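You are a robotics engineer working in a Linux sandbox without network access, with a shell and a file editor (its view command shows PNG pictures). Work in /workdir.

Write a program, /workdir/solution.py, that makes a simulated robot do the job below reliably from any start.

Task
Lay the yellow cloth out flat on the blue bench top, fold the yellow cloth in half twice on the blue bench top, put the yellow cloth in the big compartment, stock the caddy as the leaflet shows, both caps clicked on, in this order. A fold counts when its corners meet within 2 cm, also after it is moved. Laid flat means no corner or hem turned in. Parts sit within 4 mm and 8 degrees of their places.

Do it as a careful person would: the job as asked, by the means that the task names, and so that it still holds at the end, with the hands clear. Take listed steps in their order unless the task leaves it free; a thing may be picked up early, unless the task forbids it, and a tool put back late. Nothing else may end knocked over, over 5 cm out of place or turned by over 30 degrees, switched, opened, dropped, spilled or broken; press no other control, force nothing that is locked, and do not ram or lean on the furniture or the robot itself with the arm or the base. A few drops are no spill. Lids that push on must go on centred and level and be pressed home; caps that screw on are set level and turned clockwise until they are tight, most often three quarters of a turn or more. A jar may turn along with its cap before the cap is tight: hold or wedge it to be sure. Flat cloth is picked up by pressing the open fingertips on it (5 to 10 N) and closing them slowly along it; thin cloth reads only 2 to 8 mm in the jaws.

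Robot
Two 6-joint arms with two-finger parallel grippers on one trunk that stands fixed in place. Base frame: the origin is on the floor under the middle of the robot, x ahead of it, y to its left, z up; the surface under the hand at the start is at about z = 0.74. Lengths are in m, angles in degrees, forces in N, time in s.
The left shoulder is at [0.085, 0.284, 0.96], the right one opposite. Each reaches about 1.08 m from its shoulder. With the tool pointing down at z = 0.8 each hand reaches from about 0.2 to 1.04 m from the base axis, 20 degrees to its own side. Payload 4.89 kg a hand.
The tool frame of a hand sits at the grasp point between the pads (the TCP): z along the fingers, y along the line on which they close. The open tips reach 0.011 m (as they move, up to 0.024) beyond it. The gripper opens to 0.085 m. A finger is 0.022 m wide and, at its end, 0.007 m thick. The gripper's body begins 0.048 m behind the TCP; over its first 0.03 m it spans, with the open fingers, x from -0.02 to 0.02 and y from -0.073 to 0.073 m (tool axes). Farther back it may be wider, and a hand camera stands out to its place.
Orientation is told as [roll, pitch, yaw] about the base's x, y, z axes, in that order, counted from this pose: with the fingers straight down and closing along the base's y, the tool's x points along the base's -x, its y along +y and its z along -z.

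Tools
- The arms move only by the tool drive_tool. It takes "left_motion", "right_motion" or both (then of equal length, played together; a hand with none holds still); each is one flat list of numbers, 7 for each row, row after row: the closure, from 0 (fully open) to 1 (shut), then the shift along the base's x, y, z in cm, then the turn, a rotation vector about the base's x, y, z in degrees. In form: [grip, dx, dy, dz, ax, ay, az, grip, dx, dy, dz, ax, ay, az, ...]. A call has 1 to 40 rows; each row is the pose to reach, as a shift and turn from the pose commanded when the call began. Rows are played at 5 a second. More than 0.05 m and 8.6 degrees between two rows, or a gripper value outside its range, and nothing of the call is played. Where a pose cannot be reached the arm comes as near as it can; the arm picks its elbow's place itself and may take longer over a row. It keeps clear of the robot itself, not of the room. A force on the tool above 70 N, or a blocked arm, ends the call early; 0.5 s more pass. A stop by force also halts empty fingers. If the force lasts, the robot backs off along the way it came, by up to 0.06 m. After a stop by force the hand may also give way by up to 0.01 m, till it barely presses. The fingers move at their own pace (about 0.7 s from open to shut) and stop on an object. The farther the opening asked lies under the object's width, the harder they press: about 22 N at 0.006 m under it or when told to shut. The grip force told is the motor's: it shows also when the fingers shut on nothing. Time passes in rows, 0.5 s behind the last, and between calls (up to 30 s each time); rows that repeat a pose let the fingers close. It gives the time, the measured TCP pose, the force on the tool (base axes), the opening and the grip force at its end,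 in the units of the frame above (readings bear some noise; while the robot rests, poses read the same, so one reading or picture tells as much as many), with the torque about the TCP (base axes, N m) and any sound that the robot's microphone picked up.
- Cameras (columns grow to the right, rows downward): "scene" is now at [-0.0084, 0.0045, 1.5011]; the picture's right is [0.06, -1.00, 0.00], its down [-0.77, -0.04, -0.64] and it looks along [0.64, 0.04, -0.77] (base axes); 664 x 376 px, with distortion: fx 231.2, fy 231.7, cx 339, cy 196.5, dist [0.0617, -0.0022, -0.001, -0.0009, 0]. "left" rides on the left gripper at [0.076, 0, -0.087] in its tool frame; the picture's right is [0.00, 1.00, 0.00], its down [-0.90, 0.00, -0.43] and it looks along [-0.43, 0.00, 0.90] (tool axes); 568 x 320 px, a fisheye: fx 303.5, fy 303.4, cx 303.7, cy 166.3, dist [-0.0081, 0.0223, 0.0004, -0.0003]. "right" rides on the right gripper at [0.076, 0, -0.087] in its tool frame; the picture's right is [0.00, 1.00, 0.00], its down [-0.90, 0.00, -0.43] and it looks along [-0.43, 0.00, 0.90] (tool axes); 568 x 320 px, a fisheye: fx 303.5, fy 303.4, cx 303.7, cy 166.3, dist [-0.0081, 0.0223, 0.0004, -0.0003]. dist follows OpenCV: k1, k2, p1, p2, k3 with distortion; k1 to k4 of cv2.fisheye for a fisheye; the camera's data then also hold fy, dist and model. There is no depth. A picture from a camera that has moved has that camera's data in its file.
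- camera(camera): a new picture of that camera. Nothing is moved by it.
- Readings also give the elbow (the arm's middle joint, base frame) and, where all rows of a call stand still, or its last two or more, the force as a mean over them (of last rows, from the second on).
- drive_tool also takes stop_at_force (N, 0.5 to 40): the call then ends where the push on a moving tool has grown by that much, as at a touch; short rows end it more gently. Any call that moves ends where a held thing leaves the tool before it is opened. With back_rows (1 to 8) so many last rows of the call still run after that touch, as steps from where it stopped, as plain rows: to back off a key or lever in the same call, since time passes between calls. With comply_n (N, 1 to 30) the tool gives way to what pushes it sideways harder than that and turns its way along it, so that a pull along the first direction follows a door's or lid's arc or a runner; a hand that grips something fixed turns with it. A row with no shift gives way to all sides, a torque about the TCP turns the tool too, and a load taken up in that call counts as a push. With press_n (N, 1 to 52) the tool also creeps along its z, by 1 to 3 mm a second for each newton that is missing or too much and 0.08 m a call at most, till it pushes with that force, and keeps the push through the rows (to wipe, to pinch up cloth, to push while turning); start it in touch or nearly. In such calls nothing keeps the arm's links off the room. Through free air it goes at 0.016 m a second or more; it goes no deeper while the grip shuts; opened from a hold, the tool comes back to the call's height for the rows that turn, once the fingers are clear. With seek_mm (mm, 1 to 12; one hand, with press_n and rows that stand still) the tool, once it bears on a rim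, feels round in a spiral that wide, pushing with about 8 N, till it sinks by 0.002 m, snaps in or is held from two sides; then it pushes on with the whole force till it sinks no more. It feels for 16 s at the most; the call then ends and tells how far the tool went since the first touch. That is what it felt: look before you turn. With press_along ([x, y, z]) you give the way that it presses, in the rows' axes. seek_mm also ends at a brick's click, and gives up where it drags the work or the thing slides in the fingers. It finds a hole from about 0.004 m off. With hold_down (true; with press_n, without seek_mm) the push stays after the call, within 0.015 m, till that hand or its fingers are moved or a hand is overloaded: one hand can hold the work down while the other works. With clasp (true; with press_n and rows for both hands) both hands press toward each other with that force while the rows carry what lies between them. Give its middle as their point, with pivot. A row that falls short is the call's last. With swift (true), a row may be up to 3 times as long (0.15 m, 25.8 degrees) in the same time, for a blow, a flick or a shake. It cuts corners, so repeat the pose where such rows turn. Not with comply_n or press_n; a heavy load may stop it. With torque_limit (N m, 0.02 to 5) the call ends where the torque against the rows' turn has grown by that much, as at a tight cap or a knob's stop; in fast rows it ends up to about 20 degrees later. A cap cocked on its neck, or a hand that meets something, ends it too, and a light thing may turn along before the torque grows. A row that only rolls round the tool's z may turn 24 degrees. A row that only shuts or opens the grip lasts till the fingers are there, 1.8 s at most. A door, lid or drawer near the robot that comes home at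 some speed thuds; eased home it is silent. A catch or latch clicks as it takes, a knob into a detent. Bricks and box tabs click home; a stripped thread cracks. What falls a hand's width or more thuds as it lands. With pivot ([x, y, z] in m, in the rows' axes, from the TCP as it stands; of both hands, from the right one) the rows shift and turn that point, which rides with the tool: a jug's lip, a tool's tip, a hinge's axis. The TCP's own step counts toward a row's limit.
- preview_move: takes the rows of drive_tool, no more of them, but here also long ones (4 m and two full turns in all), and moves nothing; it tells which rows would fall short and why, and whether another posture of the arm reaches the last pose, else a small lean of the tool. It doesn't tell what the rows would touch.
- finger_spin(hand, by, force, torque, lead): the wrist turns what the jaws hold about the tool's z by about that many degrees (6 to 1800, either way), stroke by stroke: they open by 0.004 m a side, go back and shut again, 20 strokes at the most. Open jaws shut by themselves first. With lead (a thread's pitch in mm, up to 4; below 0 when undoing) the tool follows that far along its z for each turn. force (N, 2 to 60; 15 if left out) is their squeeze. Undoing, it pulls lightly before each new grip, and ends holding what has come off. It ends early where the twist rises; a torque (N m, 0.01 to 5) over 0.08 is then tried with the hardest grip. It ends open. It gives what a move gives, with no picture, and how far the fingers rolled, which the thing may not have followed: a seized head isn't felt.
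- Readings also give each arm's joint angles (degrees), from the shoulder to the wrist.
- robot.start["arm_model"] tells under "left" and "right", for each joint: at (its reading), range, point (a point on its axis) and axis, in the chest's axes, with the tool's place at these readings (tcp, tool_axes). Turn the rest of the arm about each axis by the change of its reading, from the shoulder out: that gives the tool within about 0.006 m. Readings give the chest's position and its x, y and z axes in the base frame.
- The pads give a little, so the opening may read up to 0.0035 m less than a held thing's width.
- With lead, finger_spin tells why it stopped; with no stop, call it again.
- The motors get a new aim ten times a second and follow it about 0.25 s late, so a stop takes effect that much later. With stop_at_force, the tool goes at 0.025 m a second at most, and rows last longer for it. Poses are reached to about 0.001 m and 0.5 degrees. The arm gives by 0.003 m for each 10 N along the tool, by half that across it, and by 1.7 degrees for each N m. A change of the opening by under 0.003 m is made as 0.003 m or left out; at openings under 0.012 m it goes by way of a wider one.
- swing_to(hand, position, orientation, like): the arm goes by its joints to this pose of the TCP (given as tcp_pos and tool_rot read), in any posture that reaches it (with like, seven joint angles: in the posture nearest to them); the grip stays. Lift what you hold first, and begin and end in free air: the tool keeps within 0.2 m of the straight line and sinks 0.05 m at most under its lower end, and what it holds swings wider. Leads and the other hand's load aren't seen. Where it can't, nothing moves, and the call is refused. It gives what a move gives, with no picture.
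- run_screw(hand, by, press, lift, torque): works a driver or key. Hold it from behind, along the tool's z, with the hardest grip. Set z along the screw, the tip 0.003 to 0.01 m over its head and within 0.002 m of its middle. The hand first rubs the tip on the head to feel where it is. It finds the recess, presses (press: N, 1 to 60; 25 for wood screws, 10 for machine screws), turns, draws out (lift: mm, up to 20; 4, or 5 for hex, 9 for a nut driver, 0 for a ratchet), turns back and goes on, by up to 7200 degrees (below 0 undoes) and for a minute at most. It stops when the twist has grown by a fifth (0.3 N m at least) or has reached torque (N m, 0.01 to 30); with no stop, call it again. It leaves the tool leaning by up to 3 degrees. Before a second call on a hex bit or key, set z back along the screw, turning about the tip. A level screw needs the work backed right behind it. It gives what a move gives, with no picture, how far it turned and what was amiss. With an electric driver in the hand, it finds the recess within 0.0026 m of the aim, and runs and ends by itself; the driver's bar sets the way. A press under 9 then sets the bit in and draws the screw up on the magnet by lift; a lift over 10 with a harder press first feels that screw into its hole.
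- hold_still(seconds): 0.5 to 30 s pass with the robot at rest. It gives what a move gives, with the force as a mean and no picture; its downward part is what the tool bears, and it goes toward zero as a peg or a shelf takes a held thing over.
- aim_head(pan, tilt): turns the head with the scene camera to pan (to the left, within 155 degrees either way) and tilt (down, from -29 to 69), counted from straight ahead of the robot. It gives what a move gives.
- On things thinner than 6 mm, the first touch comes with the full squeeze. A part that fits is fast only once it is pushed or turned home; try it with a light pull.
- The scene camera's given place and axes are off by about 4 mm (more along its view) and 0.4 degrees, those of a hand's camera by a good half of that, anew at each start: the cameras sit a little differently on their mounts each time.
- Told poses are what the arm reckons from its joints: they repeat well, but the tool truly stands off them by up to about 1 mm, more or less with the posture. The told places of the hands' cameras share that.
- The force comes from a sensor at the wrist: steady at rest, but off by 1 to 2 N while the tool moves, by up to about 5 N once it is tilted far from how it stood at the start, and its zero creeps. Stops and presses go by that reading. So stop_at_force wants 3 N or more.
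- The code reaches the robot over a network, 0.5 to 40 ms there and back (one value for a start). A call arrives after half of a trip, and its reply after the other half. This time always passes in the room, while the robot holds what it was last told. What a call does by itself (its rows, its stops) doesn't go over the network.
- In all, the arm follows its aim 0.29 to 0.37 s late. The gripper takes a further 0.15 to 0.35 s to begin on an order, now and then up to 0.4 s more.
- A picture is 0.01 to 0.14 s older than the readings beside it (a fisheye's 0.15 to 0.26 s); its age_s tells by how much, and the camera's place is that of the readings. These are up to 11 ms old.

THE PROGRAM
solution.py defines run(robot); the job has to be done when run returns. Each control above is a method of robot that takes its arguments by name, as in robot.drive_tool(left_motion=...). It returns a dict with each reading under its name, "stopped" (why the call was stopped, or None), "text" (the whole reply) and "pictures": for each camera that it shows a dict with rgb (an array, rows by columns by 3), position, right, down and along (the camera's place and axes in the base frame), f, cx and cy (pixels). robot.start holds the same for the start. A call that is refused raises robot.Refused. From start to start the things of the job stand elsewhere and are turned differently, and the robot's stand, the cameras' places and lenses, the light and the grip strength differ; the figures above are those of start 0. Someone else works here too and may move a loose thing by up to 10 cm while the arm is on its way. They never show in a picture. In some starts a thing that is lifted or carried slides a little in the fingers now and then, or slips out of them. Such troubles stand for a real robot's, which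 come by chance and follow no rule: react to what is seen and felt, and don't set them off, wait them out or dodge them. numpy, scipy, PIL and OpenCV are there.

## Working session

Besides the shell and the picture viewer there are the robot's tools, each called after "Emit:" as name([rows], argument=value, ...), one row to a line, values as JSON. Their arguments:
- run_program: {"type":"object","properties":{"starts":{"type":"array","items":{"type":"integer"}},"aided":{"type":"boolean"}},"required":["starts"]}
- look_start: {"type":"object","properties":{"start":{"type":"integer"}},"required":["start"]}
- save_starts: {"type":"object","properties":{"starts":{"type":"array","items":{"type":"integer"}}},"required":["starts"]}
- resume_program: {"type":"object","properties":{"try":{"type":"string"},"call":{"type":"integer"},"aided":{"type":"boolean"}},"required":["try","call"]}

Start 0 reads:
t: 0.0
left_tcp_pos: [0.682, 0.398, 1.0076]
left_tool_rot: [0.0, 0.0, 0.0]
left_wrist_force: [0.0, 0.0, 0.0]
left_ft_torque: [0.0, 0.0, 0.0]
left_finger_gap: 0.0853
left_grasp_force: 0.1
left_joint angles: [-10.4, 18.2, 0.0, 88.7, 106.9, 90.0, -10.4]
left_elbow: [0.192, 0.4369, 1.3641]
right_tcp_pos: [0.543, -0.1379, 1.0251]
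right_tool_rot: [0.0, 0.0, 0.0]
right_wrist_force: [0.0, 0.0, 0.0]
right_ft_torque: [0.0, 0.0, 0.0]
right_finger_gap: 0.0853
right_grasp_force: 0.1
right_joint angles: [16.4, 9.2, 0.0, 97.5, 106.7, 90.0, 16.4]
right_elbow: [0.1228, -0.3938, 1.3799]
chest position: [-0.0001, -0.0, 0.9599]
chest axes: [[1.0, 0.0, 0.0], [0.0, 1.0, 0.0], [0.0, 0.0, 1.0]]
head pan, tilt: [3.4, 50.0]
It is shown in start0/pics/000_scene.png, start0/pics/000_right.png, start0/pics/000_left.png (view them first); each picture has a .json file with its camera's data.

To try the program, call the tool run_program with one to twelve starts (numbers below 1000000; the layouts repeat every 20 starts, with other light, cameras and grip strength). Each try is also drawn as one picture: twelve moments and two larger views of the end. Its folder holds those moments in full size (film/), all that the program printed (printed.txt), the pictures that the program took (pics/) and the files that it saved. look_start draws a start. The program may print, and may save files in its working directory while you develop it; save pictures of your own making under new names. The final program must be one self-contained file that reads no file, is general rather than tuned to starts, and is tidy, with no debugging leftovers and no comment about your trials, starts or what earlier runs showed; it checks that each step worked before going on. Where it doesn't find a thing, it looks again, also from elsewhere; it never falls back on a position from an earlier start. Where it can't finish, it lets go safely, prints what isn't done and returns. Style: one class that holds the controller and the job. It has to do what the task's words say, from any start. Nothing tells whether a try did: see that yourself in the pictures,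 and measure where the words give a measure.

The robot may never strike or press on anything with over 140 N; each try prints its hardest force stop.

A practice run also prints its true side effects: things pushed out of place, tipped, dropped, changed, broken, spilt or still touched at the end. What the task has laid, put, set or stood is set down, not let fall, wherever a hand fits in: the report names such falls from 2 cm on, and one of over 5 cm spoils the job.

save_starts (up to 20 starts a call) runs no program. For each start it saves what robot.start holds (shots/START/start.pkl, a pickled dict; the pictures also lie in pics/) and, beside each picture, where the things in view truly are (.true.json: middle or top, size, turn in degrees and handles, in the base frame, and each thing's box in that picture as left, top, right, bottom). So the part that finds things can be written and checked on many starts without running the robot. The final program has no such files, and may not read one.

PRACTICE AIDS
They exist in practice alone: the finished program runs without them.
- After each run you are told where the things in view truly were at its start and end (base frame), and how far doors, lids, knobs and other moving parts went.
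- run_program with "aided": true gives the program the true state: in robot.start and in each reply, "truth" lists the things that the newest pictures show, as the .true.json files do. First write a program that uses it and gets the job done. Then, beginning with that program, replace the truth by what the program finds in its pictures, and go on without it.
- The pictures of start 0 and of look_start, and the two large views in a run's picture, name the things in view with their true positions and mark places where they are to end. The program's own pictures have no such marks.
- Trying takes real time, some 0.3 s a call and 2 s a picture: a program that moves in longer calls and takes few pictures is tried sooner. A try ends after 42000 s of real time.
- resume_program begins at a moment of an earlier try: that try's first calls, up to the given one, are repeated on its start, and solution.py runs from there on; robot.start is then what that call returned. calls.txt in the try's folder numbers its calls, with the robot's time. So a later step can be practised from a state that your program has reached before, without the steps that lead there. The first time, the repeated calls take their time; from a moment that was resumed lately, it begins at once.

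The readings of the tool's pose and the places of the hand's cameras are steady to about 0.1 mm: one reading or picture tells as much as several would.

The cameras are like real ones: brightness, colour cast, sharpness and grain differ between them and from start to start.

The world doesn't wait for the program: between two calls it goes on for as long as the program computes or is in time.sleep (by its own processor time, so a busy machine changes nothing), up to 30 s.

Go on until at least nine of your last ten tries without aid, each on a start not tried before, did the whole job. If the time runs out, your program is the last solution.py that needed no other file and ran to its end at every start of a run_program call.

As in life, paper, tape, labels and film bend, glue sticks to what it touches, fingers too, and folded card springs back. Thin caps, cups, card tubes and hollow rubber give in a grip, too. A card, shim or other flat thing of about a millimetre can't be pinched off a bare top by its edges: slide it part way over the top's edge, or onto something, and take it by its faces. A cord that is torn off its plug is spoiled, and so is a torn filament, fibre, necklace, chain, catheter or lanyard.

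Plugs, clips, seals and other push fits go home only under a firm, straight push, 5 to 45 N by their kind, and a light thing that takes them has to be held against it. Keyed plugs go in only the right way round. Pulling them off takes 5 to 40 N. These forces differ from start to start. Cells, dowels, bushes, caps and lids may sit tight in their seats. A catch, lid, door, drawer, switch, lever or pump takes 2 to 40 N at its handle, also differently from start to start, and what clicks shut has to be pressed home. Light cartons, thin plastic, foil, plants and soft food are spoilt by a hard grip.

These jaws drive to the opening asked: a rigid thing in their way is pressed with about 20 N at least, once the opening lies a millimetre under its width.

```bash
cd /workdir; ls -laR . | head -50; nproc; free -g; python3 -c "import numpy, scipy, cv2, PIL; print(numpy.__version__, scipy.__version__, cv2.__version__, PIL.__version__)"; python3 --version; pip list 2>/dev/null
```

```text
.:
total 16
drwxr-xr-x  4 agent agent 4096 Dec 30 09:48 .
drwxr-xr-x 22 root  root  4096 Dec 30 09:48 ..
drwxr-xr-x  2 agent agent 4096 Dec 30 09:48 pics
drwxr-xr-x  3 agent agent 4096 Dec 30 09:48 start0

./pics:
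total 8
drwxr-xr-x 2 agent agent 4096 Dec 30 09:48 .
drwxr-xr-x 4 agent agent 4096 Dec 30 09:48 ..

./start0:
total 12
drwxr-xr-x 3 agent agent 4096 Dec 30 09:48 .
drwxr-xr-x 4 agent agent 4096 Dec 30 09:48 ..
drwxr-xr-x 2 agent agent 4096 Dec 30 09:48 pics

./start0/pics:
total 900
drwxr-xr-x 2 agent agent   4096 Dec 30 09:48 .
drwxr-xr-x 3 agent agent   4096 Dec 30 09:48 ..
-rw-r--r-- 1 agent agent    272 Jan  1  1970 000_left.json
-rw-r--r-- 1 agent agent 285194 Jan  1  1970 000_left.png
-rw-r--r-- 1 agent agent    275 Jan  1  1970 000_right.json
-rw-r--r-- 1 agent agent 274695 Jan  1  1970 000_right.png
-rw-r--r-- 1 agent agent    277 Jan  1  1970 000_scene.json
-rw-r--r-- 1 agent agent 331878 Jan  1  1970 000_scene.png
2
               total        used        free      shared  buff/cache   available
Mem:               3           0           3           0           0           3
Swap:              0           0           0
2.3.5 1.16.1 4.12.0 12.3.0
Python 3.13.15
```

View /workdir/start0/pics/000_scene.png

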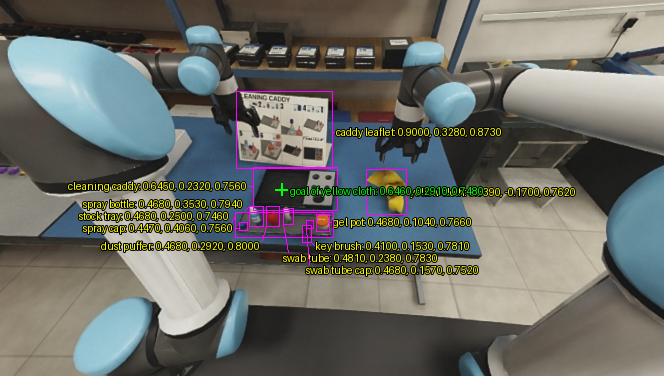

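View /workdir/start0/pics/000_right.png

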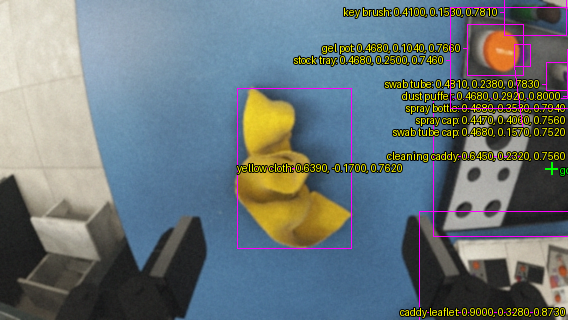

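View /workdir/start0/pics/000_left.png

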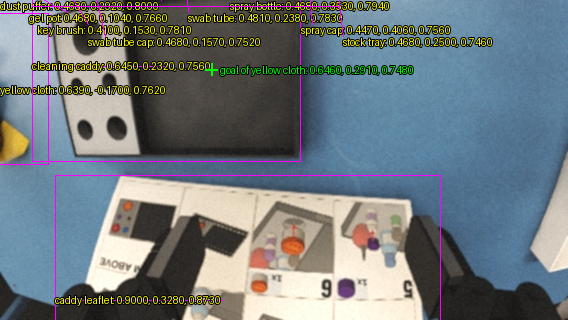

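Emit:
save_starts(starts=[0,1,2,3,4,5,6,7,8,9,10,11,12,13,14,15,16,17,18,19])

```text
shots/0: start.pkl, pics/000_scene.true.json, pics/000_right.true.json, pics/000_left.true.json
shots/1: start.pkl, pics/000_scene.true.json, pics/000_right.true.json, pics/000_left.true.json
shots/2: start.pkl, pics/000_scene.true.json, pics/000_right.true.json, pics/000_left.true.json
shots/3: start.pkl, pics/000_scene.true.json, pics/000_right.true.json, pics/000_left.true.json
shots/4: start.pkl, pics/000_scene.true.json, pics/000_right.true.json, pics/000_left.true.json
shots/5: start.pkl, pics/000_scene.true.json, pics/000_right.true.json, pics/000_left.true.json
shots/6: start.pkl, pics/000_scene.true.json, pics/000_right.true.json, pics/000_left.true.json
shots/7: start.pkl, pics/000_scene.true.json, pics/000_right.true.json, pics/000_left.true.json
shots/8: start.pkl, pics/000_scene.true.json, pics/000_right.true.json, pics/000_left.true.json
shots/9: start.pkl, pics/000_scene.true.json, pics/000_right.true.json, pics/000_left.true.json
shots/10: start.pkl, pics/000_scene.true.json, pics/000_right.true.json, pics/000_left.true.json
shots/11: start.pkl, pics/000_scene.true.json, pics/000_right.true.json, pics/000_left.true.json
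shots/12: start.pkl, pics/000_scene.true.json, pics/000_right.true.json, pics/000_left.true.json
shots/13: start.pkl, pics/000_scene.true.json, pics/000_right.true.json, pics/000_left.true.json
shots/14: start.pkl, pics/000_scene.true.json, pics/000_right.true.json, pics/000_left.true.json
shots/15: start.pkl, pics/000_scene.true.json, pics/000_right.true.json, pics/000_left.true.json
shots/16: start.pkl, pics/000_scene.true.json, pics/000_right.true.json, pics/000_left.true.json
shots/17: start.pkl, pics/000_scene.true.json, pics/000_right.true.json, pics/000_left.true.json
shots/18: start.pkl, pics/000_scene.true.json, pics/000_right.true.json, pics/000_left.true.json
shots/19: start.pkl, pics/000_scene.true.json, pics/000_right.true.json, pics/000_left.true.json
```

```bash
cd /workdir; cat start0/pics/*.json; ls -R shots | head -40
```

```text
{"position": [0.6058, 0.3972, 1.095], "right": [-0.0001, 1.0, -0.001], "down": [0.9033, 0.0006, 0.4291], "along": [0.4291, -0.0009, -0.9033], "f": 303.5, "cx": 303.7, "cy": 166.3, "fy": 303.4, "dist": [-0.0081, 0.0223, 0.0004, -0.0003], "model": "fisheye", "age_s": 0.205}{"position": [0.4675, -0.1398, 1.1119], "right": [-0.0005, 1.0, -0.0004], "down": [0.9032, 0.0006, 0.4291], "along": [0.4291, -0.0001, -0.9032], "f": 303.5, "cx": 303.7, "cy": 166.3, "fy": 303.4, "dist": [-0.0081, 0.0223, 0.0004, -0.0003], "model": "fisheye", "age_s": 0.206}{"position": [-0.0084, 0.0045, 1.5011], "right": [0.0584, -0.9983, 0.0], "down": [-0.765, -0.0448, -0.6425], "along": [0.6414, 0.0375, -0.7663], "f": 231.2, "cx": 339.0, "cy": 196.5, "fy": 231.7, "dist": [0.0617, -0.0022, -0.001, -0.0009, 0], "model": "radial", "age_s": 0.097}shots:
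0
1
10
11
12
13
14
15
16
17
18
19
2
3
4
5
6
7
8
9

shots/0:
pics
start.pkl

shots/0/pics:
000_left.json
000_left.png
000_left.true.json
000_right.json
000_right.png
000_right.true.json
000_scene.json
000_scene.png
000_scene.true.json

shots/1:
pics
start.pkl
```

```bash
cd /workdir; cat shots/0/pics/000_scene.true.json; echo; python3 -c "
import pickle
d=pickle.load(open('shots/0/start.pkl','rb'))
for k,v in d.items():
    if k=='pictures':
        for c,p in v.items(): print(c,{a:(b if a!='rgb' else b.shape) for a,b in p.items()})
    else: print(k,':',v)
"
```

```text
{"time_s": 0.0, "things": [{"name": "yellow cloth", "centre": [0.639, -0.17, 0.762], "corners": [[0.723, -0.066, 0.741], [0.531, -0.199, 0.766], [0.54, -0.207, 0.741], [0.746, -0.149, 0.751]], "top_z": 0.813, "own_corners": [[0.54, -0.207, 0.741], [0.647, -0.199, 0.741], [0.723, -0.066, 0.741], [0.604, -0.197, 0.79]], "lies_open": 0.19, "box": [366, 169, 406, 214]}, {"name": "blue bench top", "top": [0.78, 0.32, 0.74], "size": [1.54, 0.78], "yaw": -90.0}, {"name": "big compartment", "top": [0.646, 0.291, 0.748], "size": [0.19, 0.188], "yaw": -91.0}, {"name": "cleaning caddy", "centre": [0.645, 0.232, 0.756], "size": [0.32, 0.2, 0.033], "yaw": -91.0, "tilt": 0, "foot_top_z": [0.74, 0.773], "box": [253, 167, 337, 210]}, {"name": "spray bottle", "centre": [0.468, 0.353, 0.794], "size": [0.032, 0.032, 0.1], "yaw": -90.0, "tilt": 0, "foot_top_z": [0.744, 0.844], "box": [249, 206, 263, 226]}, {"name": "dust puffer", "centre": [0.468, 0.292, 0.8], "size": [0.045, 0.045, 0.112], "yaw": -90.0, "tilt": 0, "foot_top_z": [0.744, 0.856], "box": [266, 206, 279, 226]}, {"name": "gel pot", "centre": [0.468, 0.104, 0.766], "size": [0.05, 0.05, 0.044], "yaw": -90.0, "tilt": 0, "foot_top_z": [0.744, 0.788], "box": [316, 214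, 329, 231]}, {"name": "key brush", "centre": [0.41, 0.153, 0.781], "size": [0.026, 0.026, 0.083], "yaw": -115.0, "tilt": 0, "foot_top_z": [0.74, 0.823], "box": [302, 225, 311, 242]}, {"name": "swab tube", "centre": [0.481, 0.238, 0.783], "size": [0.022, 0.022, 0.079], "yaw": 47.0, "tilt": 0, "foot_top_z": [0.744, 0.823], "box": [283, 208, 293, 224]}, {"name": "spray cap", "centre": [0.447, 0.406, 0.756], "size": [0.022, 0.022, 0.024], "yaw": -69.0, "tilt": 0, "foot_top_z": [0.744, 0.768], "box": [239, 222, 247, 230]}, {"name": "swab tube cap", "centre": [0.468, 0.157, 0.752], "size": [0.024, 0.024, 0.016], "yaw": -90.0, "tilt": 0, "foot_top_z": [0.744, 0.76], "box": [306, 220, 313, 228]}, {"name": "caddy leaflet", "centre": [0.9, 0.328, 0.873], "size": [0.42, 0.193, 0.265], "yaw": -95.0, "tilt": 0, "foot_top_z": [0.74, 1.005], "box": [236, 91, 332, 168]}, {"name": "stock tray", "centre": [0.468, 0.25, 0.746], "size": [0.36, 0.09, 0.012], "yaw": -90.0, "tilt": 0, "foot_top_z": [0.74, 0.752], "box": [235, 212, 333, 237]}]}
stopped : None
text : t: 0.0
left_tcp_pos: [0.682, 0.398, 1.0076]
left_tool_rot: [0.0, 0.0, 0.0]
left_wrist_force: [0.0, 0.0, 0.0]
left_ft_torque: [0.0, 0.0, 0.0]
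left_finger_gap: 0.0853
left_grasp_force: 0.1
left_joint angles: [-10.4, 18.2, 0.0, 88.7, 106.9, 90.0, -10.4]
left_elbow: [0.192, 0.4369, 1.3641]
right_tcp_pos: [0.543, -0.1379, 1.0251]
right_tool_rot: [0.0, 0.0, 0.0]
right_wrist_force: [0.0, 0.0, 0.0]
right_ft_torque: [0.0, 0.0, 0.0]
right_finger_gap: 0.0853
right_grasp_force: 0.1
right_joint angles: [16.4, 9.2, 0.0, 97.5, 106.7, 90.0, 16.4]
right_elbow: [0.1228, -0.3938, 1.3799]
chest position: [-0.0001, -0.0, 0.9599]
chest axes: [[1.0, 0.0, 0.0], [0.0, 1.0, 0.0], [0.0, 0.0, 1.0]]
head pan, tilt: [3.4, 50.0]
t : 0.0
left_tcp_pos : [0.682, 0.398, 1.0076]
left_tool_rot : [0.0, 0.0, 0.0]
left_wrist_force : [0.0, 0.0, 0.0]
left_ft_torque : [0.0, 0.0, 0.0]
left_finger_gap : 0.0853
left_grasp_force : 0.1
left_joint angles : [-10.4, 18.2, 0.0, 88.7, 106.9, 90.0, -10.4]
left_elbow : [0.192, 0.4369, 1.3641]
right_tcp_pos : [0.543, -0.1379, 1.0251]
right_tool_rot : [0.0, 0.0, 0.0]
right_wrist_force : [0.0, 0.0, 0.0]
right_ft_torque : [0.0, 0.0, 0.0]
right_finger_gap : 0.0853
right_grasp_force : 0.1
right_joint angles : [16.4, 9.2, 0.0, 97.5, 106.7, 90.0, 16.4]
right_elbow : [0.1228, -0.3938, 1.3799]
chest position : [-0.0001, -0.0, 0.9599]
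chest axes : [[1.0, 0.0, 0.0], [0.0, 1.0, 0.0], [0.0, 0.0, 1.0]]
head pan, tilt : [3.4, 50.0]
scene {'position': array([-0.0084,  0.0045,  1.5011]), 'right': array([ 0.0584, -0.9983,  0.    ]), 'down': array([-0.765 , -0.0448, -0.6425]), 'along': array([ 0.6414,  0.0375, -0.7663]), 'f': 231.2, 'cx': 339.0, 'cy': 196.5, 'fy': 231.7, 'dist': array([ 0.0617, -0.0022, -0.001 , -0.0009,  0.    ]), 'model': 'radial', 'age_s': 0.097, 'rgb': (376, 664, 3)}
right {'position': array([ 0.4675, -0.1398,  1.1119]), 'right': array([-5.e-04,  1.e+00, -4.e-04]), 'down': array([9.032e-01, 6.000e-04, 4.291e-01]), 'along': array([ 4.291e-01, -1.000e-04, -9.032e-01]), 'f': 303.5, 'cx': 303.7, 'cy': 166.3, 'fy': 303.4, 'dist': array([-0.0081,  0.0223,  0.0004, -0.0003]), 'model': 'fisheye', 'age_s': 0.206, 'rgb': (320, 568, 3)}
left {'position': array([0.6058, 0.3972, 1.095 ]), 'right': array([-1.e-04,  1.e+00, -1.e-03]), 'down': array([9.033e-01, 6.000e-04, 4.291e-01]), 'along': array([ 4.291e-01, -9.000e-04, -9.033e-01]), 'f': 303.5, 'cx': 303.7, 'cy': 166.3, 'fy': 303.4, 'dist': array([-0.0081,  0.0223,  0.0004, -0.0003]), 'model': 'fisheye', 'age_s': 0.205, 'rgb': (320, 568, 3)}
arm_model : {'left': {'at': [-10.4, 18.2, 0.0, 88.74, 106.93, 90.0, -10.4], 'range': [[-170.0, 170.0], [-95.0, 112.0], [0.0, 0.0], [2.0, 164.0], [-66.0, 273.0], [-170.0, 170.0], [-175.0, 175.0]], 'point': [[0.06, 0.42, 0.0], [0.0849, 0.2843, 0.0], [0.0849, 0.2843, 0.0], [0.1918, 0.4371, 0.4037], [0.5607, 0.5047, 0.2895], [0.5836, 0.3798, 0.2895], [0.6819, 0.3979, 0.1895]], 'axis': [[0.0, 0.0, -1.0], [-0.1805, 0.9836, 0.0], [0.0, 0.0, 0.0], [-0.1805, 0.9836, 0.0], [0.1805, -0.9836, 0.0], [0.9836, 0.1805, -0.0002], [0.0002, 0.0001, 1.0]], 'slides': [False, False, False, False, False, False, False], 'tcp': [0.6819,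 0.3979, 0.0474], 'tool_axes': [[-1.0, 0.0001, 0.0002], [0.0001, 1.0, -0.0001], [-0.0002, -0.0001, -1.0]]}, 'right': {'at': [16.4, 9.15, 0.0, 97.52, 106.67, 89.98, 16.39], 'range': [[-170.0, 170.0], [-95.0, 112.0], [0.0, 0.0], [2.0, 164.0], [-66.0, 273.0], [-170.0, 170.0], [-175.0, 175.0]], 'point': [[0.06, -0.42, 0.0], [0.021, -0.2876, 0.0], [0.021, -0.2876, 0.0], [0.1229, -0.3942, 0.4196], [0.4831, -0.2881, 0.3071], [0.4472, -0.1663, 0.3071], [0.5432, -0.138, 0.2071]], 'axis': [[0.0, 0.0, 1.0], [-0.2824, 0.9593, 0.0], [0.0, 0.0, 0.0], [-0.2824, 0.9593, 0.0], [0.2824, -0.9593, 0.0], [-0.9593, -0.2824, 0.0], [-0.0001, 0.0003, -1.0]], 'slides': [False, False, False, False, False, False, False], 'tcp': [0.5431, -0.138, 0.065], 'tool_axes': [[-1.0, -0.0002, 0.0001], [-0.0002, 1.0, 0.0003], [-0.0001, 0.0003, -1.0]]}}
```

```bash
cd /workdir; mkdir -p tmp; python3 -c "
import cv2,numpy as np
for k in range(2):
    ims=[cv2.imread(f'shots/{i}/pics/000_scene.png') for i in range(k*10,k*10+10)]
    for i,im in enumerate(ims): cv2.putText(im,str(k*10+i),(5,25),0,1,(0,0,255),2)
    ims+= [ims[0]*0]*2
    cv2.imwrite(f'tmp/sc{k}.png',np.vstack([np.hstack(ims[r*3:r*3+3]) for r in range(4)]))
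"
```

```text
(no output)
```

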